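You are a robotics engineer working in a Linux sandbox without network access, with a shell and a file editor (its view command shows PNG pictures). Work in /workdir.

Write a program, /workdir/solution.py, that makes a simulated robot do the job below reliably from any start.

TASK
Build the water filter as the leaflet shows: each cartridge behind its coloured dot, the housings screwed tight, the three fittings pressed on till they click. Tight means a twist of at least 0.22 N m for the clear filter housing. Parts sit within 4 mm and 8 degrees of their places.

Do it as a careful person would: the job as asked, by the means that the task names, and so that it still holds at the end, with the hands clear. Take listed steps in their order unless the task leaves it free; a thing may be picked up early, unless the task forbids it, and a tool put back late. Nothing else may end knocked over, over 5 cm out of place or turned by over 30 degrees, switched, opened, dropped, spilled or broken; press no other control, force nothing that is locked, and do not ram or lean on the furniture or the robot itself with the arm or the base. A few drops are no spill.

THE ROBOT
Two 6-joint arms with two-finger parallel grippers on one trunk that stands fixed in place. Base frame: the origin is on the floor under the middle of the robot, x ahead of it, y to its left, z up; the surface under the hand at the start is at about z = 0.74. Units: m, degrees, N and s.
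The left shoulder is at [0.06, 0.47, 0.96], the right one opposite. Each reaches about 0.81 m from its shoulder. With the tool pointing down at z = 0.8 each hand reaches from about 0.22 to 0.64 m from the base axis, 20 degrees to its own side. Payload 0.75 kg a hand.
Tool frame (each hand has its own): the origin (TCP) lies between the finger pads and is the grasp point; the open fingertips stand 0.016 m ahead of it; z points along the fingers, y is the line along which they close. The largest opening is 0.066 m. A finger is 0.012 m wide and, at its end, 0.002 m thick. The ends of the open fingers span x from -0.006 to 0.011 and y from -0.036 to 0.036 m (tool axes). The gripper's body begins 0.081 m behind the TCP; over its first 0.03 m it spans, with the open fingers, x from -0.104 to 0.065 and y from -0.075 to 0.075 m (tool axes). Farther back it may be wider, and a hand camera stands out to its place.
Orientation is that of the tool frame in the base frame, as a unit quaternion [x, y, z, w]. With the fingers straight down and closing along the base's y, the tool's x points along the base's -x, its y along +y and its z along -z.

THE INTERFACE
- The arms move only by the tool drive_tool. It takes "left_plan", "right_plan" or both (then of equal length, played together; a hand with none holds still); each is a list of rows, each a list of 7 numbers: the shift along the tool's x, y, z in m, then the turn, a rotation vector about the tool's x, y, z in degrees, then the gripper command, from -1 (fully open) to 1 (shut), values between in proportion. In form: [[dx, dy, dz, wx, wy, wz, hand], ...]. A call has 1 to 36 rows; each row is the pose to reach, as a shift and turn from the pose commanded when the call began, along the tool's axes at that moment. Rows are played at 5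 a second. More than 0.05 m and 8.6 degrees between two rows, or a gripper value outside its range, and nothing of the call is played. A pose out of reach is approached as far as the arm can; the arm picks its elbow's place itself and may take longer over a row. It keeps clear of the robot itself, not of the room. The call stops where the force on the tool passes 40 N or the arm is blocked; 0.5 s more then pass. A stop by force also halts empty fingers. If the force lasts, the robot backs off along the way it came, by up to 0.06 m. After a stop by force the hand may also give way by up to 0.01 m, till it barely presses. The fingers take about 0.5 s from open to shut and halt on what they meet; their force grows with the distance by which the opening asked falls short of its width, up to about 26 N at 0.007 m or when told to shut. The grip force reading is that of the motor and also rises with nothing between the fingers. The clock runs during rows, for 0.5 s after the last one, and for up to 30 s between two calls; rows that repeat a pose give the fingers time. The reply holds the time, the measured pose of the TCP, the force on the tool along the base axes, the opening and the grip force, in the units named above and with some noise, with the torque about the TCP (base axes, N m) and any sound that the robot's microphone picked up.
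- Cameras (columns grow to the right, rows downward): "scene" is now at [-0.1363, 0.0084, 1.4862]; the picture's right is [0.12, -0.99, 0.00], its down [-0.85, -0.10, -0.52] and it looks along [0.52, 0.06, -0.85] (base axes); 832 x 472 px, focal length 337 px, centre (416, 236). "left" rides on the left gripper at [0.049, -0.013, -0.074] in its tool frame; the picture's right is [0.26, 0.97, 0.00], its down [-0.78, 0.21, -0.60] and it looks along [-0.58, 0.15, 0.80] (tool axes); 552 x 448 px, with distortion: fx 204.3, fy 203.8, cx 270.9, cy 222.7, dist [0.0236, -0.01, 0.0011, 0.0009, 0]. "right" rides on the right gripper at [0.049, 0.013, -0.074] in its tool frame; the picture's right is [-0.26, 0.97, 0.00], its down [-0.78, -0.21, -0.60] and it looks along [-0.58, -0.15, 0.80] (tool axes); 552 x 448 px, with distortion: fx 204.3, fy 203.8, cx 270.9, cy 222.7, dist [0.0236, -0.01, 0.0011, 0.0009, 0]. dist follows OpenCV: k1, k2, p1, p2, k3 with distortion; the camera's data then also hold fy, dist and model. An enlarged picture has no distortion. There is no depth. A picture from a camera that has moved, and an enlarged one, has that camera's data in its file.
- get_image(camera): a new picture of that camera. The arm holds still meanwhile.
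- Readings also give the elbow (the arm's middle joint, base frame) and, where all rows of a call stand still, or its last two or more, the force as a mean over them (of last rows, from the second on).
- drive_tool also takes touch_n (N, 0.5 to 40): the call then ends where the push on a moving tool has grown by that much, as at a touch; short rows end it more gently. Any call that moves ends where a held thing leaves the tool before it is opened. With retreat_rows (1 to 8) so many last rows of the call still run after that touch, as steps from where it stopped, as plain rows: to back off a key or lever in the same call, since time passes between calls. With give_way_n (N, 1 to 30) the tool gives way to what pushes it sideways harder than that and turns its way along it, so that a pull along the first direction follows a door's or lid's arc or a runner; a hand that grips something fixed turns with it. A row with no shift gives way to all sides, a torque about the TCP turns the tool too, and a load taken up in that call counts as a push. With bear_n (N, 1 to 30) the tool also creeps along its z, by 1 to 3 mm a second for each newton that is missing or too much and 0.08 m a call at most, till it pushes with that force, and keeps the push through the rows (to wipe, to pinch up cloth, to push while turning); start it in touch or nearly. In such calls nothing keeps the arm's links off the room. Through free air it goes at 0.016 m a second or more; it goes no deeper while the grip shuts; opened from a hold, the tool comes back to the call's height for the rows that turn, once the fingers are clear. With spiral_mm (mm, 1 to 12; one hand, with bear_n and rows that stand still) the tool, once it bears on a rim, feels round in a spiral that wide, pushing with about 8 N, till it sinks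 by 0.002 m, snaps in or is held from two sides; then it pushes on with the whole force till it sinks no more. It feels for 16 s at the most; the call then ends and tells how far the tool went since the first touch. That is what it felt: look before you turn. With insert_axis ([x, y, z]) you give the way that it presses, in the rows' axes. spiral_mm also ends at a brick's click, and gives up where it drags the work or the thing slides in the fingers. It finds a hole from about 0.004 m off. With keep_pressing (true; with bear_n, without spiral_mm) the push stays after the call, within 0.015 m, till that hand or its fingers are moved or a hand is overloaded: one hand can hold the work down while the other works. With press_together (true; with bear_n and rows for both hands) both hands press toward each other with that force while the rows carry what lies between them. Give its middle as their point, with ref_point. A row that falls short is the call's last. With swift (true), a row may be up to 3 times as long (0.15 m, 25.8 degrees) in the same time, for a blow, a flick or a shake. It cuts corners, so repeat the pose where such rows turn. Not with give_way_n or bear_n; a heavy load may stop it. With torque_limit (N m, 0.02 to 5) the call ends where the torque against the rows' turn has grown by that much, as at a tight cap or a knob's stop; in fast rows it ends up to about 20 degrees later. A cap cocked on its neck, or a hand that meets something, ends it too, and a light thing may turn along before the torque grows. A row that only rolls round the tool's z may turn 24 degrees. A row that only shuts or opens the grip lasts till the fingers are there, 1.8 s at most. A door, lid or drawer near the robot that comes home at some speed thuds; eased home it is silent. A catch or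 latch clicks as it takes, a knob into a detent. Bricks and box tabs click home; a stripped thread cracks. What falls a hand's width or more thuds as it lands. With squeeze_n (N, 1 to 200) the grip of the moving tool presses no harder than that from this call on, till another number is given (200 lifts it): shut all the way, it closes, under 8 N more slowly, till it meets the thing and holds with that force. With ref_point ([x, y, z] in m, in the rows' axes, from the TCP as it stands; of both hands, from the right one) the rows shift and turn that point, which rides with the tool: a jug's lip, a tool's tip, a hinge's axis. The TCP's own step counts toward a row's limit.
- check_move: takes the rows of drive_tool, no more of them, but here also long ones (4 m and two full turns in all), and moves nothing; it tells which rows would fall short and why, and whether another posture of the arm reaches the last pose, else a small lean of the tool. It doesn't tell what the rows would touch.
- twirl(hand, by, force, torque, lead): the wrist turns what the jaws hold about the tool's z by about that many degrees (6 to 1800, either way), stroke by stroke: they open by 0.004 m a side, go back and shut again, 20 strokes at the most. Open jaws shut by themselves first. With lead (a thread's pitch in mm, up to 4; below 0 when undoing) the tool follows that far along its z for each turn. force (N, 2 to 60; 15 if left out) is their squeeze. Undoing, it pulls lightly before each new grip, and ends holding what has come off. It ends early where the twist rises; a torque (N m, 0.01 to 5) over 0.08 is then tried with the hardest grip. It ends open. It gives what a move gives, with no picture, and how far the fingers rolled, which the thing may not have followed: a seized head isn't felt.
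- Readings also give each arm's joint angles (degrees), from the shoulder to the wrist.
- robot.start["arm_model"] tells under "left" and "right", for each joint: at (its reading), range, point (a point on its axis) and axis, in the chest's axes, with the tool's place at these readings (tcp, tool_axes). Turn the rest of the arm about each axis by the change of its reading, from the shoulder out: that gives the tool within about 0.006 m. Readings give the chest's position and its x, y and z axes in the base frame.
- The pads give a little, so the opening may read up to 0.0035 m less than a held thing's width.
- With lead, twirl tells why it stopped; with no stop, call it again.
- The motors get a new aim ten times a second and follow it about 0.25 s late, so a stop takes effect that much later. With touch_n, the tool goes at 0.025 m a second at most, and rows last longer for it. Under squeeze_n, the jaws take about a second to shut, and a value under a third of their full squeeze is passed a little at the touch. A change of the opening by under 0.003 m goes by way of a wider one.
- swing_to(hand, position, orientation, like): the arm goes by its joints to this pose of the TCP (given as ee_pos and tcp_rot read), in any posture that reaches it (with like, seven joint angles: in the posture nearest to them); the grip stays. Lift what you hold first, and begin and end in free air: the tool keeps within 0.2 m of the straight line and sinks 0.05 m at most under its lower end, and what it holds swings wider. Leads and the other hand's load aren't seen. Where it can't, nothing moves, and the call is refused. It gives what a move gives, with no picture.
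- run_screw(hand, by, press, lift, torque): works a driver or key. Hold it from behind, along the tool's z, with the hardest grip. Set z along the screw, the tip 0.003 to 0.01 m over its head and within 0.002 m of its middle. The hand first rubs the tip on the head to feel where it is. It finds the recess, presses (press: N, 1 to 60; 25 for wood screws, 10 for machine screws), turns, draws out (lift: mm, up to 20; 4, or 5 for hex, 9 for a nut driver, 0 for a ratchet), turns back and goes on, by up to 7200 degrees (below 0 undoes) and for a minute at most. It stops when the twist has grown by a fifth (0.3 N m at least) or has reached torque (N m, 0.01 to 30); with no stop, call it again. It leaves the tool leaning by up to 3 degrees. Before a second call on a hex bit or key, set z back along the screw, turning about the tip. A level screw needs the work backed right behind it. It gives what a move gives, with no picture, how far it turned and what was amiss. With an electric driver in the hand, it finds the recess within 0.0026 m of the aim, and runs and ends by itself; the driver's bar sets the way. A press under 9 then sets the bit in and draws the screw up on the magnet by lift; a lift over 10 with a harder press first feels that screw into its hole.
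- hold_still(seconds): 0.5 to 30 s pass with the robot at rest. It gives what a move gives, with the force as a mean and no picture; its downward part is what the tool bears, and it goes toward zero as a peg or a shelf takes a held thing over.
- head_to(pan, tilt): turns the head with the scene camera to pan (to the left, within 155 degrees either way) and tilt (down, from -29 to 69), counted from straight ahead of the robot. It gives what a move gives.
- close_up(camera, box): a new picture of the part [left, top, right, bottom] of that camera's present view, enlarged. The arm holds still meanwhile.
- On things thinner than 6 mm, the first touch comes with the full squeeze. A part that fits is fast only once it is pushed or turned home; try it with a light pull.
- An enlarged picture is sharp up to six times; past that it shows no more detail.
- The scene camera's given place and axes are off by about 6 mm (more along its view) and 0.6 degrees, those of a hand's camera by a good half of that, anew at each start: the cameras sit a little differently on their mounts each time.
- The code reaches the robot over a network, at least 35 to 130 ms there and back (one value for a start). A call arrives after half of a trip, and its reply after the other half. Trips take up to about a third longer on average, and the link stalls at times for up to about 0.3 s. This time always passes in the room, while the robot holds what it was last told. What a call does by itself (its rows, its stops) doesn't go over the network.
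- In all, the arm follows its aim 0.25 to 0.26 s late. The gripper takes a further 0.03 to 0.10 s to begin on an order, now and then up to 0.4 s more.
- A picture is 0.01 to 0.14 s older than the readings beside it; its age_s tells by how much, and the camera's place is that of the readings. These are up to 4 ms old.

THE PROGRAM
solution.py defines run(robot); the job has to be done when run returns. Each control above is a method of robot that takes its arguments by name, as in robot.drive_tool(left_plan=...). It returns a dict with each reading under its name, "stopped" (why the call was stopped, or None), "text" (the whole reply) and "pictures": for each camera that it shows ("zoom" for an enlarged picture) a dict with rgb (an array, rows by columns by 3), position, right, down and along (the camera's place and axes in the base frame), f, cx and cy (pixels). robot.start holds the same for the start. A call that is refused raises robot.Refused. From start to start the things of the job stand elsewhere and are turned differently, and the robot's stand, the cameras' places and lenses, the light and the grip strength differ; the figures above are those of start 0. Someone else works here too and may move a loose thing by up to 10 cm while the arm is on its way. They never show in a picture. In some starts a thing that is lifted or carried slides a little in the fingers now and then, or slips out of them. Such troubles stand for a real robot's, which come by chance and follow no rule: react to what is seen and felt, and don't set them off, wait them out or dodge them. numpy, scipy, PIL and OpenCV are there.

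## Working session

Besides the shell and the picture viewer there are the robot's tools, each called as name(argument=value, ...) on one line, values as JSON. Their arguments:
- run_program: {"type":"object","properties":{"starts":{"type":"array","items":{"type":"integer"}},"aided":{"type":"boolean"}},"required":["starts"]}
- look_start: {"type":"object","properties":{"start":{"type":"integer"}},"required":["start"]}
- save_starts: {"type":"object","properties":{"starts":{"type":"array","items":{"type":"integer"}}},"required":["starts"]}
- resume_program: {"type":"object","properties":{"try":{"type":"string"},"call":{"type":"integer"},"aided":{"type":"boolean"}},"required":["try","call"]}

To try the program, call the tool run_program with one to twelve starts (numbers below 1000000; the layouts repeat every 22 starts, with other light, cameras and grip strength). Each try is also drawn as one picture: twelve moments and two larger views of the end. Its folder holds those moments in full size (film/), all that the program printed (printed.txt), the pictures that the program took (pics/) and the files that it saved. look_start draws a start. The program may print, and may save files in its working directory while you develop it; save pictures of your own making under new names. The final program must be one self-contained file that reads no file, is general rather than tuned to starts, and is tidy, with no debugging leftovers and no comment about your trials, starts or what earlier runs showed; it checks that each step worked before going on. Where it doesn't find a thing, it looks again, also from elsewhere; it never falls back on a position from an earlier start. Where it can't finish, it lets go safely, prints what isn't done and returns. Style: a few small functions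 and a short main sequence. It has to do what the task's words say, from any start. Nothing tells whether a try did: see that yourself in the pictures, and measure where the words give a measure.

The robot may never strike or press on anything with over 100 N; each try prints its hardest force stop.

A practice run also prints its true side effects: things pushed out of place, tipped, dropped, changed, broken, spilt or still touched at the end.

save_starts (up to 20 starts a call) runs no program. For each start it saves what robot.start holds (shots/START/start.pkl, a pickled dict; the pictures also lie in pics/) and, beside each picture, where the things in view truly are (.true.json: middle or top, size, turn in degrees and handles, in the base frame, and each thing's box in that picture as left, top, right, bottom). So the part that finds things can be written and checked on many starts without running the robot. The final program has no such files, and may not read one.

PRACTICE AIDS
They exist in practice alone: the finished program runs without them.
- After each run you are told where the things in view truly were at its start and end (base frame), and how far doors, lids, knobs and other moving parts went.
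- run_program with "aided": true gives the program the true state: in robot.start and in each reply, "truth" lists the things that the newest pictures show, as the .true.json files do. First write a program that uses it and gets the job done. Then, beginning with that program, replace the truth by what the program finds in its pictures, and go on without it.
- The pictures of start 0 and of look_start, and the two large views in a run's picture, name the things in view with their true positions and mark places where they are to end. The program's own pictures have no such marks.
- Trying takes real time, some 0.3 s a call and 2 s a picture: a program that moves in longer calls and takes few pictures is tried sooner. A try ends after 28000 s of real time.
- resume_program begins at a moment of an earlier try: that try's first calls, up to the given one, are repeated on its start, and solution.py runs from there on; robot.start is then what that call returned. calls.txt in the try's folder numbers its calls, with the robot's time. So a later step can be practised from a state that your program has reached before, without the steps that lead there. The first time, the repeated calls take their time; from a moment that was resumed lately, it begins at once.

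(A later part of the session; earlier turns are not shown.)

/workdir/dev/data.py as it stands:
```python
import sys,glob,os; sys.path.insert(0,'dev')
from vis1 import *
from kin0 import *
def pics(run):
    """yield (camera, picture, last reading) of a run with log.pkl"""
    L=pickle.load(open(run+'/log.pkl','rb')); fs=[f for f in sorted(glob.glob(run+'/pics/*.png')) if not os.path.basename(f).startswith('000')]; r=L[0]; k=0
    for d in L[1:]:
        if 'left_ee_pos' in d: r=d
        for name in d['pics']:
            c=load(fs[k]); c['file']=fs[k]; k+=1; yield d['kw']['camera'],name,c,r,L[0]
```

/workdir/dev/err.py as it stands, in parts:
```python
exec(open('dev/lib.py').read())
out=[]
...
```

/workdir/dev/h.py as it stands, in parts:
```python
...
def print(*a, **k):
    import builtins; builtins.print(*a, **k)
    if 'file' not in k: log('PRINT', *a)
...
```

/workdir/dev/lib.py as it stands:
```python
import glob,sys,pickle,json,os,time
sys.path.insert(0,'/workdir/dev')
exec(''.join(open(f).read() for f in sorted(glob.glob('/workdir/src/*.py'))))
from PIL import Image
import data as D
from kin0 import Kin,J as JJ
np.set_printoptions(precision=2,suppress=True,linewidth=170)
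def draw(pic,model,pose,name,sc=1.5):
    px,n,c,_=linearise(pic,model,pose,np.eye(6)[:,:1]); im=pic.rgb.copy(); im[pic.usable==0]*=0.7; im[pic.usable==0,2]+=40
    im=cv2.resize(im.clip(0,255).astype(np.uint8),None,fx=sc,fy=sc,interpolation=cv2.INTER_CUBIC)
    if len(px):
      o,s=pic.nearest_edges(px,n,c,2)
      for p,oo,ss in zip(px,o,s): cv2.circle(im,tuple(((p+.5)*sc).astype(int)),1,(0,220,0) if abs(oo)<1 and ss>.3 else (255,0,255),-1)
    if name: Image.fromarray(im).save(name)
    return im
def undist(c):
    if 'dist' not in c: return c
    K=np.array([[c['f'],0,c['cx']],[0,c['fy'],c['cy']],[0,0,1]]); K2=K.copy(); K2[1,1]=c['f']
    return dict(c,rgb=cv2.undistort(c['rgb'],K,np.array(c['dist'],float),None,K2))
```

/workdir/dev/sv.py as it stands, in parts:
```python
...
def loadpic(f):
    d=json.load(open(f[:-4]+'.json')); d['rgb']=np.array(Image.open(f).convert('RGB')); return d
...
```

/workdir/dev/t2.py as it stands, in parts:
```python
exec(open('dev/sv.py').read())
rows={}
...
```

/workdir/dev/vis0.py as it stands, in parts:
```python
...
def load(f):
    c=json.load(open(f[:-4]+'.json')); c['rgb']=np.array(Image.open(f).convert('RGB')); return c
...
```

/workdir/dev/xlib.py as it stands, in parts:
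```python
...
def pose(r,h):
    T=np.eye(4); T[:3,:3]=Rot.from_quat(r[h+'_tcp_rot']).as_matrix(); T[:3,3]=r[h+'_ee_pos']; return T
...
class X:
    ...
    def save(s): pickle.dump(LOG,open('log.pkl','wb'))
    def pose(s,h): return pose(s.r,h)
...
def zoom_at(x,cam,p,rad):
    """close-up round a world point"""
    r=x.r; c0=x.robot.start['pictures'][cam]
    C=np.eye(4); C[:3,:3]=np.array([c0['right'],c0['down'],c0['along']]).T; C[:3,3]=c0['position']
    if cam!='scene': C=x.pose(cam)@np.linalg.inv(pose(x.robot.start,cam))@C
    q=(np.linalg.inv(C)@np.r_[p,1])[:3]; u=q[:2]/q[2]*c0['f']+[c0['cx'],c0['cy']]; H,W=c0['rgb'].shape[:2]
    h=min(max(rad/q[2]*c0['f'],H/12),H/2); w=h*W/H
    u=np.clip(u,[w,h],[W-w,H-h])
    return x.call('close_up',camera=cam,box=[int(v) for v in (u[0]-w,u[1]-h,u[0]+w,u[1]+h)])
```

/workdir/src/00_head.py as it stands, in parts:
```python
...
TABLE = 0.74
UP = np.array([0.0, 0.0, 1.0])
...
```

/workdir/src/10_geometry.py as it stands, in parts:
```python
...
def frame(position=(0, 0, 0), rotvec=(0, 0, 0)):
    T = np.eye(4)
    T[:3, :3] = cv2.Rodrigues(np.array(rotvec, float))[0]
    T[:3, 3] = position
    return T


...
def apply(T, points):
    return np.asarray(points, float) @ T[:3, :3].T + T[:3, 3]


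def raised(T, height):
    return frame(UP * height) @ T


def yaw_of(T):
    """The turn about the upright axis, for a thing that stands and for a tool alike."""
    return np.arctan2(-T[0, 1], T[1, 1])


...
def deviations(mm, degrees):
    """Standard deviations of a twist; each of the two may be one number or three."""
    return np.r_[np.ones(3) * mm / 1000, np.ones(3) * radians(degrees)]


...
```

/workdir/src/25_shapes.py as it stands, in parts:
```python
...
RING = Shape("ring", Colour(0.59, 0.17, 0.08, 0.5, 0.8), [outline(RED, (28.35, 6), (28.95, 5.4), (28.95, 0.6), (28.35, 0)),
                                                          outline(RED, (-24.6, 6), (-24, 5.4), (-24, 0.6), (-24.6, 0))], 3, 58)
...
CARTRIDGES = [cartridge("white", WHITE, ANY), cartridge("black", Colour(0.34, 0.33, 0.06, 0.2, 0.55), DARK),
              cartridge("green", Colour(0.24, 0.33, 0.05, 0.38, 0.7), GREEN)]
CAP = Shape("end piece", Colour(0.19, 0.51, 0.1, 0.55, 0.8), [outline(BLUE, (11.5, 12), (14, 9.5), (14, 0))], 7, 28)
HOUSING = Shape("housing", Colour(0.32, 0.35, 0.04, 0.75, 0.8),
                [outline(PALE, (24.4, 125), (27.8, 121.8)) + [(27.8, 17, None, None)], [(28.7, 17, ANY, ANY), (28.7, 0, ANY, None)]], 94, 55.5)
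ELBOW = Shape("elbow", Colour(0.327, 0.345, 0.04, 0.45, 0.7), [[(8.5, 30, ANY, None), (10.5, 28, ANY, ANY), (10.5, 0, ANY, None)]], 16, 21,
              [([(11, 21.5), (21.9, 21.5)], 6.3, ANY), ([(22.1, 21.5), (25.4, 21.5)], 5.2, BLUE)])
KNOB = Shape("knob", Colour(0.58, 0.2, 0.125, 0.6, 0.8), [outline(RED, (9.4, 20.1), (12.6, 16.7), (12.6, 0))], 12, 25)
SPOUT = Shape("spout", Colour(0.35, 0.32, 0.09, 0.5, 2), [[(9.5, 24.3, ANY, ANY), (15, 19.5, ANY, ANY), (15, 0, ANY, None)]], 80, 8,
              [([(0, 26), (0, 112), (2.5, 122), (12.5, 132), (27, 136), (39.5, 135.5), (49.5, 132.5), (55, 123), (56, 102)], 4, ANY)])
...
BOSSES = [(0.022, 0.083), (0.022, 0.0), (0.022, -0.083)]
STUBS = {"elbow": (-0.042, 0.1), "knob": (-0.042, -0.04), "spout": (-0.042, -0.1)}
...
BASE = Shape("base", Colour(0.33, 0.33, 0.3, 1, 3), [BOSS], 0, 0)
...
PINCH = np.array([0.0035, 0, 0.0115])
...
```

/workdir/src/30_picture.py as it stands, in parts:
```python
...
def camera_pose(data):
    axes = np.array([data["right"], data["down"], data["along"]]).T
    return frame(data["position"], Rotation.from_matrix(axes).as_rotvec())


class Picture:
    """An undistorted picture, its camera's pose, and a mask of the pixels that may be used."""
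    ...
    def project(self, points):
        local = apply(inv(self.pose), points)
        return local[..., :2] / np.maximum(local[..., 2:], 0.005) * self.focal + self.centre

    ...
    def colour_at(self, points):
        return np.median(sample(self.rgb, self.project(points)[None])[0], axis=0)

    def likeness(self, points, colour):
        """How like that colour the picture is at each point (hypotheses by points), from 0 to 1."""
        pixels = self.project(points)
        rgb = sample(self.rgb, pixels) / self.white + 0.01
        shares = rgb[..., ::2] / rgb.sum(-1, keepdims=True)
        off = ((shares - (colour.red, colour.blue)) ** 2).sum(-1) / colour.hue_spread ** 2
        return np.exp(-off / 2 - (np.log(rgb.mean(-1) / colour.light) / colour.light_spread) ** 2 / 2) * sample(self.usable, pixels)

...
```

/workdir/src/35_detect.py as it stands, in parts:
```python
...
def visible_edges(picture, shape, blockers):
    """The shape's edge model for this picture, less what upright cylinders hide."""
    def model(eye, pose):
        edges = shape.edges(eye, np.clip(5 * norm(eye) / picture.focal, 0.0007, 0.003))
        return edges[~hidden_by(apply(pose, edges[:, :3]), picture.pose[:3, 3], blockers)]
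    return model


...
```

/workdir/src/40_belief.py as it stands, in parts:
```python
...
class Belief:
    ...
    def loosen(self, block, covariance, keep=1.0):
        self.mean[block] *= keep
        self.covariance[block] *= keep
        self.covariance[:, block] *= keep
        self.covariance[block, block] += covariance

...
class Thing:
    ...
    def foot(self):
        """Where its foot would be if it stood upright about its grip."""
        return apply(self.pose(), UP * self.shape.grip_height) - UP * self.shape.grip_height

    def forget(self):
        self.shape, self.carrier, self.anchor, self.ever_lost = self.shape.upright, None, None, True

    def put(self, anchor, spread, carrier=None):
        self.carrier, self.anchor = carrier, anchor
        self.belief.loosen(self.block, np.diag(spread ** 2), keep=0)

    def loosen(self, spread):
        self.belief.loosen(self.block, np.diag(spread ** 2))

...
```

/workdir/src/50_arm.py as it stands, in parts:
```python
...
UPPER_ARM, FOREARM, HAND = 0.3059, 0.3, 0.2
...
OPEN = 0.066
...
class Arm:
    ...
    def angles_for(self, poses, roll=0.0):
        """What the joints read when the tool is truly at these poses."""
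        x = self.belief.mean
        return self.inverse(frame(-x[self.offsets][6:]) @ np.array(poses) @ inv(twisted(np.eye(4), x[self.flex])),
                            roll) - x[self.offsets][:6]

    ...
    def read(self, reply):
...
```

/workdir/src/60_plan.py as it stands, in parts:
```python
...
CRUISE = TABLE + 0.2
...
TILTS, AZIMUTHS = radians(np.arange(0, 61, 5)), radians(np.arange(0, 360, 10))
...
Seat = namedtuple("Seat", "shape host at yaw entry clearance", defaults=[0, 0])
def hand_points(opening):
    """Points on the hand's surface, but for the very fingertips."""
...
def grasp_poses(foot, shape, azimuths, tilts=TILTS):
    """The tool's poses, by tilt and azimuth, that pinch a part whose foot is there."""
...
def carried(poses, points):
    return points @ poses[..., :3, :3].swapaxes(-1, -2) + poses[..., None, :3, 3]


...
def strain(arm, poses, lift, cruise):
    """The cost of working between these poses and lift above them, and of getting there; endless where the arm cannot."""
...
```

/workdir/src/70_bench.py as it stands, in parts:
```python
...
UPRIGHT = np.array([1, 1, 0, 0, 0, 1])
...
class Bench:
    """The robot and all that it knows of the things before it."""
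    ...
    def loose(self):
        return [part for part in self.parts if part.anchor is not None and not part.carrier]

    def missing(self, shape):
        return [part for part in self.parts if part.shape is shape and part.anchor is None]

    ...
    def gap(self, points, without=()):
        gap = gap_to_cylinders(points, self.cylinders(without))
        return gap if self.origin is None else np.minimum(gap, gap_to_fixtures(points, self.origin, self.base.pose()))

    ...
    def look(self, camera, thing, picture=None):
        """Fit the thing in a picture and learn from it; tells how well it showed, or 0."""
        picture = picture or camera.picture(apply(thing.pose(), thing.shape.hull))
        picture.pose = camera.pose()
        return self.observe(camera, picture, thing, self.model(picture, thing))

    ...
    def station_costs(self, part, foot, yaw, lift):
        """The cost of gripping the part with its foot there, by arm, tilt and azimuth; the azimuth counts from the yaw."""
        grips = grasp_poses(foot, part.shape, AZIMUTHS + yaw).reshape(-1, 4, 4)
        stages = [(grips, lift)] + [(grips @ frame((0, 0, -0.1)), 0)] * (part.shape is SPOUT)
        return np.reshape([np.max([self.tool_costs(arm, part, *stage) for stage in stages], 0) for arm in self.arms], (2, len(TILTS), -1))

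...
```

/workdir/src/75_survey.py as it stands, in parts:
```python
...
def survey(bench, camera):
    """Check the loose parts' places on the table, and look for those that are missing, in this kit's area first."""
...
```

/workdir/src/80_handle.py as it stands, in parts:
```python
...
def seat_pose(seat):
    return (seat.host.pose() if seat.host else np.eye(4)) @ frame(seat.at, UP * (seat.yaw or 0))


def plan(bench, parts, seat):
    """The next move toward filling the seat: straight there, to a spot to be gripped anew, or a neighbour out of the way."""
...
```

```bash
cd /workdir; cat > dev/truth33.py <<'E'
# start truth of run 033: base, then rings/caps/cartridges/housings/elbow/knob/spout (x,y,yaw)
T33={
112:"B .529 .025 -90;r .36 .265;w .584 .216;c .515 .196;r .402 .176;b .457 .291;c .566 .289;r .37 .093;g .687 .275;c .43 -.008;h .524 -.165;h .612 -.306;h .382 -.181;e .36 -.11 -75;k .334 -.255;s .35 -.004 119",
113:"B .579 -.135 -92;r .394 .126;w .609 .059;c .537 .034;r .446 .03;b .5 .107;c .564 .135;r .399 -.08;g .639 .133;c .463 -.037;h .585 -.311;h .617 -.434;h .459 -.246;e .361 .057 157;k .395 -.171;s .43 -.354 8",
115:"B .545 .01 -90;r .648 .286;w .576 .223;c .33 .115;r .432 -.069;b .386 .155;c .333 .248;r .333 -.09;g .576 .282;c .501 -.188;h .575 -.175;h .585 -.276;h .434 -.163;e .422 .042 -98;k .437 .102;s .438 -.285 -23",
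116:"B .492 -.019 -89;r .298 .216;w .503 .155;c .373 .179;r .298 .112;b .436 .166;c .387 .054;r .307 .021;g .473 .231;c .456 -.178;h .528 -.27;h .407 -.298;h .372 -.199;e .303 -.118 161;k .377 -.074;s .306 -.232 97",
118:"B .504 -.131 -89;r .345 .107;w .5 .049;c .413 .033;r .331 .028;b .436 .126;c .396 -.084;r .316 -.092;g .606 .113;c .403 -.182;h .522 -.333;h .413 -.408;h .403 -.318;e .334 -.204 -73;k .279 -.213;s .308 -.399 131",
119:"B .55 -.043 -89;r .361 .233;w .532 .149;c .528 .229;r .377 .13;b .445 .224;c .437 .052;r .35 .019;g .589 .247;c .416 -.04;h .571 -.229;h .562 -.328;h .465 -.236;e .407 -.305 84;k .464 -.346;s .357 -.14 -55",
120:"B .495 -.09 -90;r .635 .178;w .538 .072;c .404 .112;r .317 .174;b .347 .073;c .48 .104;r .296 -.021;g .526 .178;c .451 -.264;h .528 -.302;h .403 -.342;h .329 -.246;e .325 -.134 108;k .366 -.059;s .299 -.345 -34",
123:"B .484 -.04 -90;r .314 .199;w .497 .14;c .388 .163;r .315 .119;b .401 .221;c .584 .259;r .308 -.021;g .473 .202;c .386 -.118;h .525 -.248;h .408 -.329;h .369 -.197;e .271 -.116 75;k .386 .108;s .297 -.224 -95",
124:"B .497 .05 -91;r .324 .378;w .529 .256;c .405 .215;r .331 .229;b .45 .337;c .366 .13;r .266 .092;g .524 .338;c .378 .003;h .527 -.162;h .409 -.213;h .377 -.125;e .404 .274 -139;k .342 .05;s .288 -.135 63",
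125:"B .495 -.04 -90;r .275 .222;w .519 .122;c .438 .168;r .304 .11;b .371 .233;c .658 .233;r .313 .023;g .5 .199;c .257 -.154;h .536 -.247;h .383 -.291;h .337 -.159;e .336 -.063 -47;k .293 -.304;s .394 .023 -72",
127:"B .597 -.089 -90;r .4 .169;w .57 .087;c .441 -.155;r .425 .068;b .514 .106;r .402 -.025;g .603 .157;c .361 -.153;c .624 .093;h .631 -.278;h .542 -.366;h .527 -.27;e .489 -.015 -112;k .414 -.383;s .421 -.299 37",
129:"B .495 -.04 -90;r .332 .211;w .468 .143;c .399 .128;r .326 .106;b .444 .235;c .387 .006;r .292 .027;g .557 .23;c .275 -.229;h .511 -.223;h .369 -.294;h .352 -.191;e .306 -.06 -46;k .374 -.091;s .284 -.344 127"}
def parts33(text):
    K=dict(B=BASE,r=RING,w=CARTRIDGES[0],b=CARTRIDGES[1],g=CARTRIDGES[2],c=CAP,h=HOUSING,e=ELBOW,k=KNOB,s=SPOUT); out=[]
    for t in text.split(';'):
        k,*v=t.split(); sh=K[k]; x,y,yaw=(list(map(float,v))+[0])[:3]
        yaw=radians(yaw+{ELBOW:180,BASE:90}.get(sh,0)); off={'elbow':.0077,'spout':.0225}.get(sh.name,0)
        out.append((sh,frame((x-off*np.cos(yaw),y-off*np.sin(yaw),TABLE),UP*yaw)))
    return out
def bench33(st,text=None):
    class R: start=pickle.load(open(f'/workdir/shots/{st}/start.pkl','rb'))
    b=Bench(R)
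    for sh,T in parts33(text or T33[st]): (b.base if sh is BASE else b.missing(sh)[0]).put(T,deviations(1,1)*UPRIGHT)
    b.origin=b.base.pose(); return b
E
cat > dev/t20.py <<'E'
exec(open('dev/lib.py').read()); exec(open('dev/truth33.py').read())
b=bench33(127)
ring=[p for p in b.parts if p.shape is RING]
ring[2].put(frame((*BOSSES[1],.028)),deviations(1,1),b.base); ring[2].seated=True
seat=Seat(RING,b.base,(*BOSSES[0],.028),None,.015,.027); goal=seat_pose(seat)
rng=np.random.default_rng(0)
for k in range(14):
    for a in b.arms: b.belief.mean[a.offsets]=rng.normal(size=9)*np.r_[radians([1.5,1.5,1.5,2,2,3.5]),.002,.002,.002]*(k>0)
    t=b.station_costs(ring[0],goal[:3,3],yaw_of(goal),.047)
    print(k,[np.degrees(b.belief.mean[a.offsets][:6]).round(1).tolist() for a in b.arms], t.min(2)[:,7:].round(1).tolist())
    try: m=plan(b,ring[:2],seat); print('   ',m.part.shape.name,m.seat is seat,round(m.cost,1),m.grasp.arm.side,np.degrees(m.grasp[1:]).round())
    except Setback as e: print('   ',e)
E
python3 dev/t20.py
```

```text
0 [[0.0, -0.0, 0.0, 0.0, -0.0, 0.0], [-0.0, -0.0, 0.0, -0.0, -0.0, -0.0]] [[inf, inf, inf, inf, inf, inf], [inf, inf, 6.4, 7.4, inf, inf]]
    ring True 13.0 right [45. 20. 30.]
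1 [[0.6, 1.6, -0.2, 2.7, -1.3, 1.2], [-1.4, -0.7, 0.3, -2.0, -0.4, -0.6]] [[inf, inf, inf, inf, inf, inf], [inf, inf, 6.4, 7.5, inf, inf]]
    ring True 13.0 right [45. 20. 30.]
2 [[-1.0, -0.2, 1.2, 3.0, -2.5, 5.3], [-0.5, 2.2, 2.9, 3.6, 2.6, 1.3]] [[inf, inf, inf, inf, inf, inf], [inf, inf, 7.1, 7.9, inf, inf]]
    ring True 13.9 right [45. 20. 30.]
3 [[-1.9, 0.6, 0.6, 1.4, -2.4, -2.3], [-0.7, 0.5, -0.4, 3.2, 2.6, 2.2]] [[inf, inf, inf, inf, inf, inf], [inf, inf, 6.9, inf, inf, inf]]
    ring True 13.6 right [45. 20. 30.]
4 [[1.5, -0.9, 2.7, -2.6, -1.3, 3.3], [-0.9, -0.6, -1.6, -2.6, 1.3, 2.0]] [[inf, inf, inf, inf, inf, inf], [inf, inf, 6.3, 7.4, inf, inf]]
    ring True 12.9 right [45. 20. 30.]
5 [[-0.4, 2.4, -0.6, -1.5, 0.5, 3.6], [-2.1, 0.8, 1.5, -0.3, -2.1, 3.1]] [[inf, inf, inf, inf, inf, inf], [inf, inf, 7.0, 7.9, inf, inf]]
    ring True 13.5 right [45. 20. 30.]
6 [[-3.4, 0.6, -0.9, 0.2, -0.2, 0.7], [1.1, 1.3, 1.7, 1.6, 1.7, 0.3]] [[inf, inf, inf, inf, inf, inf], [inf, inf, 6.9, 7.8, inf, inf]]
    ring True 13.6 right [45. 20. 30.]
7 [[-2.1, 0.4, -0.9, -2.1, -2.1, 0.9], [1.6, 2.1, 1.7, -4.7, 2.5, 1.2]] [[inf, inf, inf, inf, inf, inf], [inf, 9.0, 6.5, 7.5, inf, inf]]
    ring True 13.0 right [45. 20. 30.]
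8 [[0.5, -0.5, -2.9, -0.2, -1.6, 3.8], [-0.8, -0.0, -2.2, 0.6, -0.2, -4.2]] [[inf, inf, inf, inf, inf, inf], [inf, inf, 6.5, inf, inf, inf]]
    ring True 13.1 right [45. 20. 30.]
9 [[-0.8, -0.4, 2.7, -0.1, 0.2, -5.2], [0.1, 1.4, 0.6, 1.2, -0.3, -5.2]] [[inf, inf, inf, inf, inf, inf], [inf, inf, 6.4, 7.3, inf, inf]]
    ring True 13.0 right [45. 20. 30.]
10 [[-0.3, -1.6, 0.9, -0.4, -0.9, 1.8], [-0.7, -2.9, -2.0, 2.2, -0.1, -1.0]] [[inf, inf, inf, inf, inf, inf], [inf, inf, inf, inf, inf, inf]]
    white cartridge False 18.3 left [ 25. 350. 270.]
11 [[-0.7, 0.9, -1.0, -1.2, -3.2, 2.6], [-1.9, -0.7, 2.1, 0.3, 4.6, -2.8]] [[inf, inf, inf, inf, inf, inf], [inf, inf, 6.9, 7.9, inf, inf]]
    ring True 13.7 right [45. 20. 30.]
12 [[-0.0, -0.8, -1.3, 6.1, -0.2, -7.1], [2.0, 1.5, -0.2, -0.9, -2.0, -2.4]] [[inf, inf, inf, inf, inf, inf], [inf, inf, 6.3, 7.3, inf, inf]]
    ring True 12.9 right [45. 20. 30.]
13 [[-1.9, -1.8, -2.7, -1.9, -6.2, -4.0], [-0.7, 2.6, 0.3, -0.8, 5.1, -1.1]] [[inf, inf, inf, inf, inf, inf], [inf, 9.9, 6.6, 7.5, inf, inf]]
    ring True 13.2 right [45. 20. 30.]
```

```bash
cd /workdir; cat > dev/t20b.py <<'E'
exec(open('dev/t20.py').read().split('rng=')[0])
for off in (np.zeros(6),radians([-0.7, -2.9, -2.0, 2.2, -0.1, -1.0])):
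  for a in b.arms:
    b.belief.mean[a.offsets][:6]=off
    print(a.side,np.degrees(a.limits).round())
    for ti in range(8,13):
      for az in (range(1,8) if a.side=='right' else range(29,36)):
        P=grasp_poses(goal[:3,3],RING,[AZIMUTHS[az]],[TILTS[ti]])[0]
        cr=CRUISE+RING.grip_height-apply(P[0],PINCH)[2]; lo=a.angles_for(P); hi=a.angles_for(raised(P,cr),lo[:,3])
        g=b.gap(carried(P,hand_points(OPEN)),[ring[0]]).min()
        w=norm(raised(P,cr)[:, :3] @ (0, 0, -HAND, 1)-a.shoulder)
        if lo[0,2]>radians(24): print('  tilt',5*ti,'az',10*az,np.degrees(lo[0]).round(),np.degrees(hi[0]).round(),'w %.3f'%w,'strain %.1f'%strain(a,P,.047,cr)[0],'gap %.1f'%(g*1000))
E
python3 dev/t20b.py
```

```text
left [[-172.  -90.   21. -171. -101. -171.]
 [ 172.   79.  159.  171.  122.  171.]]
  tilt 45 az 310 [-38.  81.  26. -17.  30.  23.] [-38.  71.  11. -11.  53.  15.] w 0.605 strain inf gap -6.7
  tilt 45 az 320 [-41.  80.  28.   1.  28.  -1.] [-41.  71.  12.   0.  52.  -1.] w 0.602 strain inf gap -9.8
  tilt 45 az 330 [-43.  81.  25.  18.  31. -25.] [-43.  71.  11.  11.  53. -16.] w 0.605 strain inf gap -14.7
  tilt 50 az 300 [-35.  81.  28. -40.  30.  52.] [-35.  69.  18. -25.  48.  34.] w 0.599 strain inf gap -10.5
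  tilt 50 az 310 [-38.  78.  34. -27.  21.  34.] [-38.  65.  26. -15.  40.  19.] w 0.590 strain 3.0 gap -7.6
  tilt 50 az 320 [-41.  77.  36.   1.  17.  -2.] [-41.  64.  29.   1.  38.  -1.] w 0.587 strain 2.7 gap -10.1
  tilt 50 az 330 [-43.  78.  34.  29.  21. -36.] [-43.  65.  26.  16.  41. -21.] w 0.590 strain 3.0 gap -14.2
  tilt 50 az 340 [-46.  81.  27.  40.  31. -53.] [-46.  70.  17.  26.  49. -35.] w 0.600 strain inf gap -15.0
  tilt 55 az 300 [-35.  79.  34. -57.  25.  69.] [-35.  65.  30. -34.  38.  43.] w 0.586 strain 3.8 gap -10.9
  tilt 55 az 310 [-38.  77.  40. -48.  14.  55.] [-38.  61.  36. -21.  30.  26.] w 0.576 strain 3.5 gap -10.1
  tilt 55 az 320 [-41.  76.  42.   3.   8.  -4.] [-41.  60.  38.   1.  27.  -1.] w 0.573 strain inf gap -10.8
  tilt 55 az 330 [-44.  77.  40.  50.  15. -57.] [-44.  62.  36.  22.  30. -27.] w 0.577 strain 3.5 gap -12.6
  tilt 55 az 340 [-46.  80.  34.  57.  26. -70.] [-46.  65.  29.  35.  39. -44.] w 0.587 strain inf gap -14.4
  tilt 60 az 290 [-32.  84.  27. -68.  35.  85.] [-32.  68.  26. -50.  45.  62.] w 0.591 strain inf gap -14.0
  tilt 60 az 300 [-34.  79.  39. -77.  23.  90.] [-34.  62.  37. -46.  31.  55.] w 0.574 strain 4.5 gap -10.3
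  tilt 60 az 310 [-37.  76.  44. -88.  11.  94.] [-37.  59.  43. -32.  21.  36.] w 0.564 strain 5.6 gap -6.7
  tilt 60 az 320 [-41.  75.  46. -22.  -1.  22.] [-41.  58.  45.   2.  17.  -2.] w 0.560 strain inf gap -10.5
  tilt 60 az 330 [-44.  76.  44.  87.  12. -94.] [-44.  59.  43.  34.  22. -39.] w 0.564 strain 5.5 gap -12.2
  tilt 60 az 340 [-47.  79.  38.  76.  24. -89.] [-47.  63.  37.  47.  32. -56.] w 0.575 strain 4.5 gap -12.7
  tilt 60 az 350 [-49.  85.  26.  67.  37. -85.] [-49.  69.  24.  50.  46. -62.] w 0.592 strain inf gap -6.3
right [[-172.  -90.   21. -171. -101. -171.]
 [ 172.   79.  159.  171.  122.  171.]]
  tilt 45 az 20 [ 45.  81.  25. -30.  35.  43.] [ 45.  71.  11. -21.  57.  30.] w 0.606 strain inf gap 3.2
  tilt 45 az 30 [ 42.  78.  31. -19.  28.  25.] [ 42.  68.  19. -11.  50.  16.] w 0.598 strain 2.8 gap 3.2
  tilt 45 az 40 [40. 77. 33.  1. 25. -1.] [40. 66. 22.  0. 47. -1.] w 0.595 strain 2.5 gap 3.6
  tilt 45 az 50 [ 37.  78.  31.  20.  28. -27.] [ 37.  68.  19.  12.  50. -17.] w 0.598 strain 2.9 gap 6.2
  tilt 45 az 60 [ 35.  81.  25.  31.  36. -44.] [ 35.  71.  11.  21.  57. -30.] w 0.606 strain inf gap 7.4
  tilt 50 az 20 [ 45.  78.  33. -43.  28.  56.] [ 45.  66.  25. -27.  45.  37.] w 0.591 strain 3.2 gap 2.1
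  tilt 50 az 30 [ 42.  76.  39. -31.  19.  37.] [ 42.  62.  32. -16.  38.  21.] w 0.583 strain 2.6 gap 0.6
  tilt 50 az 40 [40. 75. 40.  1. 15. -1.] [40. 61. 34.  1. 35. -1.] w 0.580 strain 2.4 gap 1.0
  tilt 50 az 50 [ 37.  76.  38.  32.  19. -39.] [ 37.  62.  32.  16.  38. -22.] w 0.583 strain 2.6 gap 3.6
  tilt 50 az 60 [ 34.  79.  33.  44.  29. -57.] [ 34.  66.  25.  28.  46. -37.] w 0.592 strain 3.3 gap 4.7
  tilt 55 az 10 [ 48.  82.  28. -58.  36.  77.] [ 48.  68.  23. -42.  49.  55.] w 0.594 strain inf gap 6.9
  tilt 55 az 20 [ 46.  77.  39. -61.  24.  74.] [ 46.  62.  35. -36.  37.  46.] w 0.578 strain 3.5 gap 2.2
  tilt 55 az 30 [ 43.  75.  44. -56.  13.  62.] [ 43.  59.  40. -22.  28.  27.] w 0.569 strain 3.6 gap -1.2
  tilt 55 az 40 [40. 74. 45.  3.  6. -4.] [40. 58. 42.  1. 25. -1.] w 0.566 strain inf gap -1.9
  tilt 55 az 50 [ 37.  75.  44.  57.  13. -64.] [ 37.  59.  40.  24.  28. -29.] w 0.569 strain 3.6 gap 2.5
  tilt 55 az 60 [ 34.  77.  38.  61.  25. -75.] [ 34.  62.  34.  37.  37. -47.] w 0.579 strain 3.5 gap 0.2
  tilt 55 az 70 [ 31.  82.  28.  58.  37. -77.] [ 31.  69.  22.  42.  50. -55.] w 0.595 strain inf gap -1.8
  tilt 60 az 10 [ 49.  81.  33. -72.  35.  90.] [ 49.  65.  31. -52.  43.  65.] w 0.583 strain inf gap 2.1
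  tilt 60 az 20 [ 46.  77.  43. -82.  23.  95.] [ 46.  60.  41. -49.  30.  58.] w 0.567 strain 4.4 gap 0.8
  tilt 60 az 30 [ 43.  74.  48.  82. -11. -76.] [  43.   57.   47.  145.  -20. -140.] w 0.556 strain 4.9 gap -1.4
  tilt 60 az 40 [40. 74. 49. -7. -3.  6.] [40. 57. 48.  1. 15. -1.] w 0.553 strain inf gap -1.1
  tilt 60 az 50 [ 36.  75.  48. -84. -12.  77.] [  36.   57.   46. -144.  -20.  139.] w 0.557 strain 4.9 gap -0.9
  tilt 60 az 60 [ 33.  77.  42.  81.  23. -95.] [ 33.  60.  41.  49.  31. -59.] w 0.568 strain 4.4 gap -0.2
  tilt 60 az 70 [ 31.  82.  32.  71.  36. -90.] [ 31.  66.  30.  52.  44. -65.] w 0.585 strain inf gap -6.5
left [[-172.  -90.   21. -171. -101. -171.]
 [ 172.   79.  159.  171.  122.  171.]]
  tilt 45 az 310 [-37.  84.  28. -19.  30.  24.] [-37.  74.  13. -13.  53.  16.] w 0.605 strain inf gap -6.7
  tilt 45 az 320 [-40.  82.  30.  -1.  28.  -0.] [-40.  74.  14.  -2.  52.   0.] w 0.602 strain inf gap -9.8
  tilt 45 az 330 [-42.  84.  27.  16.  31. -24.] [-42.  74.  13.   9.  53. -15.] w 0.605 strain inf gap -14.7
  tilt 50 az 300 [-34.  84.  30. -42.  30.  53.] [-34.  72.  20. -28.  49.  35.] w 0.599 strain inf gap -10.5
  tilt 50 az 310 [-37.  81.  36. -29.  21.  35.] [-37.  68.  28. -17.  40.  20.] w 0.590 strain inf gap -7.6
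  tilt 50 az 320 [-40.  80.  38.  -1.  17.  -1.] [-40.  67.  31.  -2.  38.   0.] w 0.587 strain inf gap -10.1
  tilt 50 az 330 [-43.  81.  36.  27.  22. -35.] [-43.  68.  28.  13.  41. -20.] w 0.590 strain inf gap -14.2
  tilt 50 az 340 [-45.  84.  29.  38.  31. -52.] [-45.  73.  19.  24.  50. -34.] w 0.600 strain inf gap -15.0
  tilt 55 az 290 [-31.  88.  24. -57.  38.  73.] [-31.  75.  17. -42.  52.  52.] w 0.601 strain inf gap -13.9
  tilt 55 az 300 [-34.  82.  36. -59.  25.  70.] [-34.  68.  32. -36.  39.  44.] w 0.586 strain inf gap -10.9
  tilt 55 az 310 [-37.  79.  42. -51.  14.  56.] [-37.  64.  38. -23.  30.  27.] w 0.576 strain inf gap -10.1
  tilt 55 az 320 [-40.  79.  44.   1.   8.  -3.] [-40.  63.  40.  -1.  27.  -0.] w 0.573 strain inf gap -10.8
  tilt 55 az 330 [-43.  80.  42.  48.  15. -56.] [-43.  64.  38.  20.  30. -26.] w 0.577 strain inf gap -12.6
  tilt 55 az 340 [-46.  82.  36.  54.  26. -69.] [-46.  68.  31.  33.  39. -43.] w 0.587 strain inf gap -14.4
  tilt 60 az 290 [-31.  87.  29. -70.  36.  86.] [-31.  71.  28. -52.  45.  63.] w 0.591 strain inf gap -14.0
  tilt 60 az 300 [-34.  82.  41. -79.  23.  91.] [-34.  65.  39. -48.  32.  56.] w 0.574 strain inf gap -10.3
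  tilt 60 az 310 [-37.  79.  46. -90.  11.  95.] [-37.  62.  45. -34.  21.  37.] w 0.564 strain 5.9 gap -6.7
  tilt 60 az 320 [-40.  78.  48. -25.  -1.  23.] [-40.  61.  47.  -1.  17.  -1.] w 0.560 strain inf gap -10.5
  tilt 60 az 330 [-43.  79.  46.  85.  12. -93.] [-43.  62.  45.  31.  22. -38.] w 0.564 strain 5.6 gap -12.2
  tilt 60 az 340 [-46.  82.  40.  74.  24. -88.] [-46.  66.  39.  45.  33. -55.] w 0.575 strain inf gap -12.7
  tilt 60 az 350 [-49.  88.  28.  65.  37. -84.] [-49.  72.  26.  48.  46. -61.] w 0.592 strain inf gap -6.3
right [[-172.  -90.   21. -171. -101. -171.]
 [ 172.   79.  159.  171.  122.  171.]]
  tilt 40 az 40 [40. 84. 25. -2. 36.  0.] [40. 73. 13. -2. 58.  1.] w 0.611 strain inf gap 5.7
  tilt 45 az 20 [ 45.  84.  27. -33.  36.  44.] [ 45.  74.  13. -23.  57.  31.] w 0.606 strain inf gap 3.2
  tilt 45 az 30 [ 43.  81.  33. -21.  28.  26.] [ 43.  70.  21. -13.  50.  17.] w 0.598 strain inf gap 3.2
  tilt 45 az 40 [40. 80. 35. -2. 25.  0.] [40. 69. 24. -2. 47.  0.] w 0.595 strain inf gap 3.6
  tilt 45 az 50 [ 38.  81.  33.  17.  28. -26.] [ 38.  71.  21.  10.  50. -16.] w 0.598 strain inf gap 6.2
  tilt 45 az 60 [ 35.  84.  27.  29.  36. -43.] [ 35.  74.  13.  19.  57. -29.] w 0.606 strain inf gap 7.4
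  tilt 50 az 20 [ 46.  81.  35. -45.  28.  57.] [ 46.  69.  27. -29.  45.  38.] w 0.591 strain inf gap 2.1
  tilt 50 az 30 [ 43.  79.  41. -33.  19.  38.] [ 43.  65.  34. -18.  38.  22.] w 0.583 strain 2.8 gap 0.6
  tilt 50 az 40 [40. 78. 42. -1. 15. -0.] [40. 64. 36. -2. 35.  0.] w 0.580 strain 2.5 gap 1.0
  tilt 50 az 50 [ 38.  79.  40.  30.  19. -38.] [ 38.  65.  34.  14.  38. -21.] w 0.583 strain 2.8 gap 3.6
  tilt 50 az 60 [ 35.  81.  35.  41.  29. -56.] [ 35.  69.  27.  25.  46. -36.] w 0.592 strain inf gap 4.7
  tilt 55 az 10 [ 49.  85.  30. -60.  37.  78.] [ 49.  71.  25. -44.  49.  56.] w 0.594 strain inf gap 6.9
  tilt 55 az 20 [ 46.  80.  41. -63.  24.  75.] [ 46.  65.  37. -38.  37.  47.] w 0.578 strain inf gap 2.2
  tilt 55 az 30 [ 43.  78.  46. -58.  13.  63.] [ 43.  62.  42. -25.  28.  28.] w 0.569 strain 3.8 gap -1.2
  tilt 55 az 40 [40. 77. 47.  1.  6. -3.] [40. 61. 44. -1. 25.  0.] w 0.566 strain inf gap -1.9
  tilt 55 az 50 [ 37.  78.  46.  54.  13. -63.] [ 37.  62.  42.  21.  29. -28.] w 0.569 strain 3.7 gap 2.5
  tilt 55 az 60 [ 34.  80.  40.  59.  25. -74.] [ 34.  65.  36.  35.  37. -46.] w 0.579 strain inf gap 0.2
  tilt 55 az 70 [ 32.  85.  30.  56.  37. -76.] [ 32.  72.  24.  40.  50. -54.] w 0.595 strain inf gap -1.8
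  tilt 60 az 10 [ 49.  84.  35. -74.  35.  91.] [ 49.  68.  33. -55.  43.  66.] w 0.583 strain inf gap 2.1
  tilt 60 az 20 [ 47.  80.  45. -84.  23.  96.] [ 47.  63.  43. -51.  30.  59.] w 0.567 strain inf gap 0.8
  tilt 60 az 30 [ 44.  77.  50.  80. -11. -75.] [  44.   60.   49.  143.  -20. -139.] w 0.556 strain 5.0 gap -1.4
  tilt 60 az 40 [40. 77. 51. -9. -3.  7.] [40. 59. 50. -1. 15. -0.] w 0.553 strain inf gap -1.1
  tilt 60 az 50 [ 37.  77.  50. -86. -12.  78.] [  37.   60.   48. -146.  -20.  140.] w 0.557 strain 5.2 gap -0.9
  tilt 60 az 60 [ 34.  80.  44.  79.  23. -94.] [ 34.  63.  43.  47.  31. -58.] w 0.568 strain inf gap -0.2
  tilt 60 az 70 [ 31.  85.  34.  69.  36. -89.] [ 31.  69.  32.  50.  44. -64.] w 0.585 strain inf gap -6.5
```

```bash
cd /workdir; cat > dev/s33.py <<'E'
# offline head-camera harness on run 033
exec(open('dev/sv.py').read()); exec(open('dev/truth33.py').read())
def heads(st,run='033'):
    L=[]
    for f in sorted(glob.glob(f'runs/{run}_start{st}/pics/*_zoom.json'),key=lambda f:int(os.path.basename(f).split('_')[0])):
        j=json.load(open(f))
        if j['position'][2]>1.3: L.append((int(os.path.basename(f).split('_')[0]),j['f'],f[:-5]+'.png'))
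    return L
def seat_all(b,n):
    """the first n installs are done"""
    seats=[(RING,k,.028) for k in (1,0,2)]+[(CARTRIDGES[k],k,.0435) for k in (1,0,2)]+[(CAP,k,0) for k in (1,0,2)]+[(HOUSING,k,.034) for k in (1,0,2)]+[(ELBOW,np.pi/2,0),(KNOB,0,0),(SPOUT,-np.pi/2,0)]
    for sh,k,z in seats[:n]:
        p=[p for p in b.parts if p.shape is sh and not p.seated][0]; p.seated=True
        if sh is CAP: p.put(frame((0,0,.0943)),np.zeros(6),[c for c in b.parts if c.shape is CARTRIDGES[k]][0])
        elif sh.name in STUBS: p.put(frame((*STUBS[sh.name],.028),UP*k),np.zeros(6),b.base)
        else: p.put(frame((*BOSSES[k],z)),np.zeros(6),b.base)
def stage(st,number,n,run='033'):
    """bench at overview picture `number` with n installs done; the head serves recorded pictures"""
    b=bench33(st); H=heads(st,run); first=loadpic(H[1][2]); b.head.given=camera_pose(first)
    pic=Picture(first,b.head.pose()); b.look(b.head,b.base,pic); pic.pose=b.head.pose(); b.head.white=pic.colour_at(apply(b.base.pose(),BASE.skin))
    seat_all(b,n); i=[h[0] for h in H].index(number); D=[loadpic(H[i][2])]
    while i+1<len(H) and H[i+1][1]>1000 and H[i+1][0]-H[i][0]<3: i+=1; D.append(loadpic(H[i][2]))
    def picture(points,fingers=False):
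        P=[Picture(d,b.head.pose(),b.head.white) for d in D]
        if np.ptp(points[:,1])>.4: return P[0]
        def inside(p): px=p.project(points); return min((px.min(0)).min(), (np.array(p.rgb.shape[1::-1])-px.max(0)).min())
        best=max(P[1:],key=inside,default=None)
        if best and inside(best)>-10: return best
        d=D[0]; k=2.35; return Picture(dict(d,rgb=cv2.resize(d['rgb'],None,fx=k,fy=k,interpolation=cv2.INTER_CUBIC),f=d['f']*k,cx=(d['cx']+.5)*k-.5,cy=(d['cy']+.5)*k-.5),b.head.pose(),b.head.white) if UPS else P[0]
    b.head.picture=picture; b.over=lambda: Picture(D[0],b.head.pose(),b.head.white)
    b.base.loosen(deviations(12,5)*UPRIGHT); b.look(b.head,b.base,b.over()); return b
UPS=False
def say(s): return '%s %.2f/%.2f %s %.0f'%(s.shape.name,s.sureness,s.credence,(s.pose[:2,3]*1000).round(),np.degrees(yaw_of(s.pose)))
E
cat > dev/t21.py <<'E'
exec(open('dev/s33.py').read())
_judge=judge; ims=[]
def judge(p,sh,pose,bl):
    r=_judge(p,sh,pose,bl)
    if r.sureness>.2 or sh is sh.upright and r.sureness>.1:
        m=visible_edges(p,sh,bl); eye=apply(inv(r.pose),p.pose[:3,3]); share=len(m(eye,r.pose))/len(visible_edges(p,sh,[])(eye,r.pose))
        print('   f%d'%p.focal,say(r),'share %.2f'%share,'like %.2f'%p.likeness(apply(r.pose,sh.skin)[None],sh.colour).mean())
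        if p.focal>1000 and r.sureness>.24: ims.append(draw(p,m,r.pose,None,.8))
    return r
for st,num,n in ((118,873,12),(118,924,12),(125,336,5)):
    b=stage(st,num,n); print(st,num,b.head.white)
    if st==118: b.parts[-3].forget()
    if st==125: b.parts[-4].put(frame((.307,.03,TABLE)),deviations(8,0)*UPRIGHT); b.look(b.head,b.parts[-4],b.over()); b.parts[-1].sureness=.5
    survey(b,b.head); print([(p.shape.name,(p.foot()*1000).round()) for p in b.loose()])
Image.fromarray(np.vstack([np.hstack((ims+[0*ims[0]]*2)[k:k+3]) for k in range(0,len(ims),3)])).save('/tmp/a.png')
E
python3 dev/t21.py
```

```text
118 873 [214.83 188.92 166.84]
   f716 knob 0.32/0.42 [ 280. -212.] -0 share 1.00 like 0.78
   f716 spout 0.41/0.40 [ 323. -415.] 132 share 1.00 like 0.95
   f716 elbow 0.25/0.33 [ 337. -209.] 109 share 1.00 like 0.51
   f716 elbow 0.16/0.20 [ 571. -183.] -35 share 0.73 like 0.72
   f716 elbow 0.16/0.21 [589. -92.] -149 share 0.65 like 0.77
   f716 fallen elbow 0.22/0.27 [589. -85.] 1 share 0.49 like 0.74
   f716 fallen elbow 0.23/0.24 [597. -93.] 80 share 0.71 like 0.73
   f716 fallen elbow 0.26/0.24 [597. -94.] 90 share 0.73 like 0.73
   f716 fallen elbow 0.27/0.28 [596. -91.] -94 share 0.39 like 0.69
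   f716 fallen elbow 0.33/0.35 [596. -90.] -90 share 0.42 like 0.63
   f716 fallen elbow 0.22/0.27 [590. -94.] -10 share 0.54 like 0.74
   f716 fallen elbow 0.20/0.24 [ 595. -185.] -0 share 0.59 like 0.79
   f716 fallen elbow 0.22/0.23 [ 600. -182.] -99 share 0.34 like 0.78
   f716 fallen elbow 0.33/0.37 [ 598. -181.] -86 share 0.38 like 0.73
   f716 fallen elbow 0.24/0.30 [ 590. -100.] 1 share 0.54 like 0.70
   f716 fallen elbow 0.23/0.22 [ 595. -105.] 85 share 0.46 like 0.70
   f716 fallen elbow 0.24/0.22 [ 597. -103.] 94 share 0.52 like 0.70
   f716 fallen elbow 0.22/0.27 [ 589. -109.] -9 share 0.50 like 0.83
   f716 fallen elbow 0.26/0.21 [587. -95.] -1 share 0.50 like 0.78
   f716 fallen elbow 0.21/0.17 [583. -94.] 135 share 0.51 like 0.72
   f716 fallen elbow 0.22/0.24 [581. -90.] -90 share 0.51 like 0.59
   f716 fallen elbow 0.25/0.20 [587. -94.] -5 share 0.53 like 0.78
   f716 fallen elbow 0.21/0.17 [ 344. -208.] 24 share 1.00 like 0.57
   f716 fallen elbow 0.21/0.16 [ 336. -216.] 176 share 1.00 like 0.49
   f716 fallen elbow 0.24/0.19 [ 340. -214.] -140 share 1.00 like 0.59
   f716 fallen elbow 0.26/0.20 [ 342. -211.] -110 share 1.00 like 0.55
   f716 fallen elbow 0.22/0.17 [ 343. -209.] -91 share 1.00 like 0.53
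   f716 fallen elbow 0.23/0.18 [ 335. -201.] 6 share 1.00 like 0.61
   f716 fallen elbow 0.23/0.18 [ 336. -201.] -5 share 1.00 like 0.59
   f716 fallen elbow 0.27/0.21 [595. -91.] 80 share 0.60 like 0.73
   f716 fallen elbow 0.25/0.19 [594. -97.] 130 share 0.58 like 0.70
   f716 fallen elbow 0.24/0.18 [594. -97.] 135 share 0.53 like 0.71
   f716 fallen elbow 0.20/0.16 [596. -97.] -141 share 0.61 like 0.72
   f716 fallen elbow 0.21/0.16 [598. -94.] -115 share 0.71 like 0.72
   f716 fallen elbow 0.21/0.17 [597. -97.] -45 share 0.55 like 0.72
   f716 fallen elbow 0.24/0.24 [596. -93.] 80 share 0.70 like 0.72
   f716 fallen elbow 0.22/0.19 [597. -95.] 100 share 0.73 like 0.73
   f716 fallen elbow 0.27/0.28 [596. -90.] -94 share 0.39 like 0.67
   f716 fallen elbow 0.31/0.33 [596. -89.] -90 share 0.37 like 0.61
   f716 fallen elbow 0.20/0.24 [592. -94.] -15 share 0.54 like 0.77
   f716 fallen elbow 0.24/0.19 [591. -95.] 5 share 0.47 like 0.76
   f716 fallen elbow 0.22/0.22 [591. -95.] -175 share 0.51 like 0.74
   f716 fallen elbow 0.30/0.23 [598. -92.] -95 share 0.62 like 0.68
   f716 fallen elbow 0.21/0.16 [591. -95.] -5 share 0.48 like 0.77
   f716 fallen elbow 0.28/0.34 [589. -99.] -1 share 0.53 like 0.77
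   f716 fallen elbow 0.20/0.16 [584. -95.] 135 share 0.49 like 0.73
   f716 fallen elbow 0.24/0.28 [588. -98.] -10 share 0.53 like 0.76
   f716 fallen elbow 0.22/0.26 [ 589. -101.] 4 share 0.56 like 0.74
   f716 fallen elbow 0.21/0.20 [ 595. -104.] 89 share 0.51 like 0.67
   f716 fallen elbow 0.23/0.27 [587. -98.] -9 share 0.53 like 0.74
   f716 elbow 0.17/0.23 [588. -91.] -135 share 0.58 like 0.78
[('fallen elbow', array([589., -99., 740.])), ('knob', array([ 279., -213.,  740.])), ('spout', array([ 323., -416.,  740.]))]
118 924 [214.83 188.92 166.84]
   f716 knob 0.31/0.41 [ 280. -212.] -0 share 1.00 like 0.78
   f716 spout 0.41/0.40 [ 323. -415.] 132 share 1.00 like 0.95
   f716 elbow 0.26/0.35 [307. -49.] 44 share 1.00 like 0.72
   f716 elbow 0.16/0.21 [ 571. -183.] -35 share 0.73 like 0.71
   f716 elbow 0.23/0.30 [591. -91.] 175 share 0.69 like 0.74
   f716 fallen elbow 0.22/0.27 [589. -85.] 1 share 0.49 like 0.75
   f716 fallen elbow 0.23/0.24 [597. -93.] 80 share 0.70 like 0.73
   f716 fallen elbow 0.26/0.25 [597. -94.] 90 share 0.73 like 0.74
   f716 fallen elbow 0.28/0.28 [596. -91.] -94 share 0.39 like 0.70
   f716 fallen elbow 0.36/0.39 [596. -89.] -89 share 0.38 like 0.62
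   f716 fallen elbow 0.23/0.27 [590. -94.] -10 share 0.54 like 0.74
   f716 fallen elbow 0.20/0.24 [ 595. -185.] -0 share 0.58 like 0.79
   f716 fallen elbow 0.22/0.23 [ 600. -182.] -99 share 0.34 like 0.80
   f716 fallen elbow 0.32/0.37 [ 598. -181.] -86 share 0.38 like 0.74
   f716 fallen elbow 0.29/0.27 [ 582. -105.] 94 share 0.39 like 0.60
   f716 fallen elbow 0.24/0.30 [ 590. -100.] 1 share 0.54 like 0.71
   f716 fallen elbow 0.23/0.22 [ 595. -105.] 85 share 0.46 like 0.70
   f716 fallen elbow 0.24/0.22 [ 597. -103.] 94 share 0.52 like 0.70
   f716 fallen elbow 0.21/0.22 [ 597. -105.] -95 share 0.63 like 0.72
   f716 fallen elbow 0.23/0.28 [ 589. -109.] -9 share 0.50 like 0.82
   f716 fallen elbow 0.27/0.21 [587. -95.] -1 share 0.50 like 0.78
   f716 fallen elbow 0.22/0.17 [583. -94.] 136 share 0.51 like 0.73
   f716 fallen elbow 0.21/0.23 [581. -90.] -86 share 0.53 like 0.57
   f716 fallen elbow 0.25/0.20 [587. -94.] -5 share 0.53 like 0.78
   f716 fallen elbow 0.25/0.19 [313. -45.] -66 share 1.00 like 0.77
   f716 fallen elbow 0.27/0.21 [595. -91.] 80 share 0.62 like 0.74
   f716 fallen elbow 0.20/0.16 [595. -96.] 115 share 0.73 like 0.72
   f716 fallen elbow 0.25/0.19 [594. -97.] 135 share 0.53 like 0.71
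   f716 fallen elbow 0.20/0.16 [596. -97.] -141 share 0.61 like 0.71
   f716 fallen elbow 0.21/0.16 [598. -94.] -115 share 0.71 like 0.72
   f716 fallen elbow 0.22/0.17 [597. -97.] -45 share 0.55 like 0.72
   f716 fallen elbow 0.21/0.21 [ 658. -348.] 175 share 1.00 like 0.57
   f716 fallen elbow 0.22/0.17 [ 662. -344.] -125 share 1.00 like 0.60
   f716 fallen elbow 0.20/0.20 [ 665. -339.] -71 share 1.00 like 0.52
   f1893 fallen elbow 0.28/0.30 [595. -88.] -89 share 0.37 like 0.68
   f1893 fallen elbow 0.20/0.16 [598. -90.] 74 share 0.57 like 0.71
   f1893 fallen elbow 0.20/0.16 [596. -92.] 90 share 0.74 like 0.71
   f1893 fallen elbow 0.21/0.26 [589. -99.] -2 share 0.53 like 0.78
   f1893 elbow 0.11/0.14 [593. -94.] 5 share 0.66 like 0.69
[('fallen elbow', array([595., -88., 740.])), ('knob', array([ 279., -213.,  740.])), ('spout', array([ 323., -416.,  740.]))]
125 336 [157.72 141.   120.97]
   f710 end piece 0.34/0.45 [437. 169.] 0 share 1.00 like 0.94
   f710 housing 0.50/0.55 [ 539. -246.] 0 share 1.00 like 0.88
   f710 end piece 0.44/0.57 [656. 235.] 0 share 1.00 like 0.82
   f710 housing 0.63/0.69 [ 385. -292.] 0 share 1.00 like 0.86
   f710 end piece 0.42/0.55 [ 258. -156.] -0 share 1.00 like 0.80
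   f710 housing 0.60/0.66 [ 339. -160.] -0 share 1.00 like 0.82
   f710 green cartridge 0.61/0.83 [308.  29.] -0 share 1.00 like 0.77
   f710 elbow 0.36/0.47 [341. -69.] 134 share 1.00 like 0.74
   f710 knob 0.32/0.40 [ 297. -306.] 0 share 1.00 like 0.81
[('end piece', array([438., 168., 740.])), ('housing', array([ 536., -247.,  740.])), ('end piece', array([658., 233., 740.])), ('housing', array([ 383., -291.,  740.])), ('end piece', array([ 257., -154.,  740.])), ('housing', array([ 337., -159.,  740.])), ('green cartridge', array([308.,  29., 740.])), ('elbow', array([341., -69., 740.])), ('knob', array([ 293., -304.,  740.])), ('spout', array([387.,  44., 740.]))]
```

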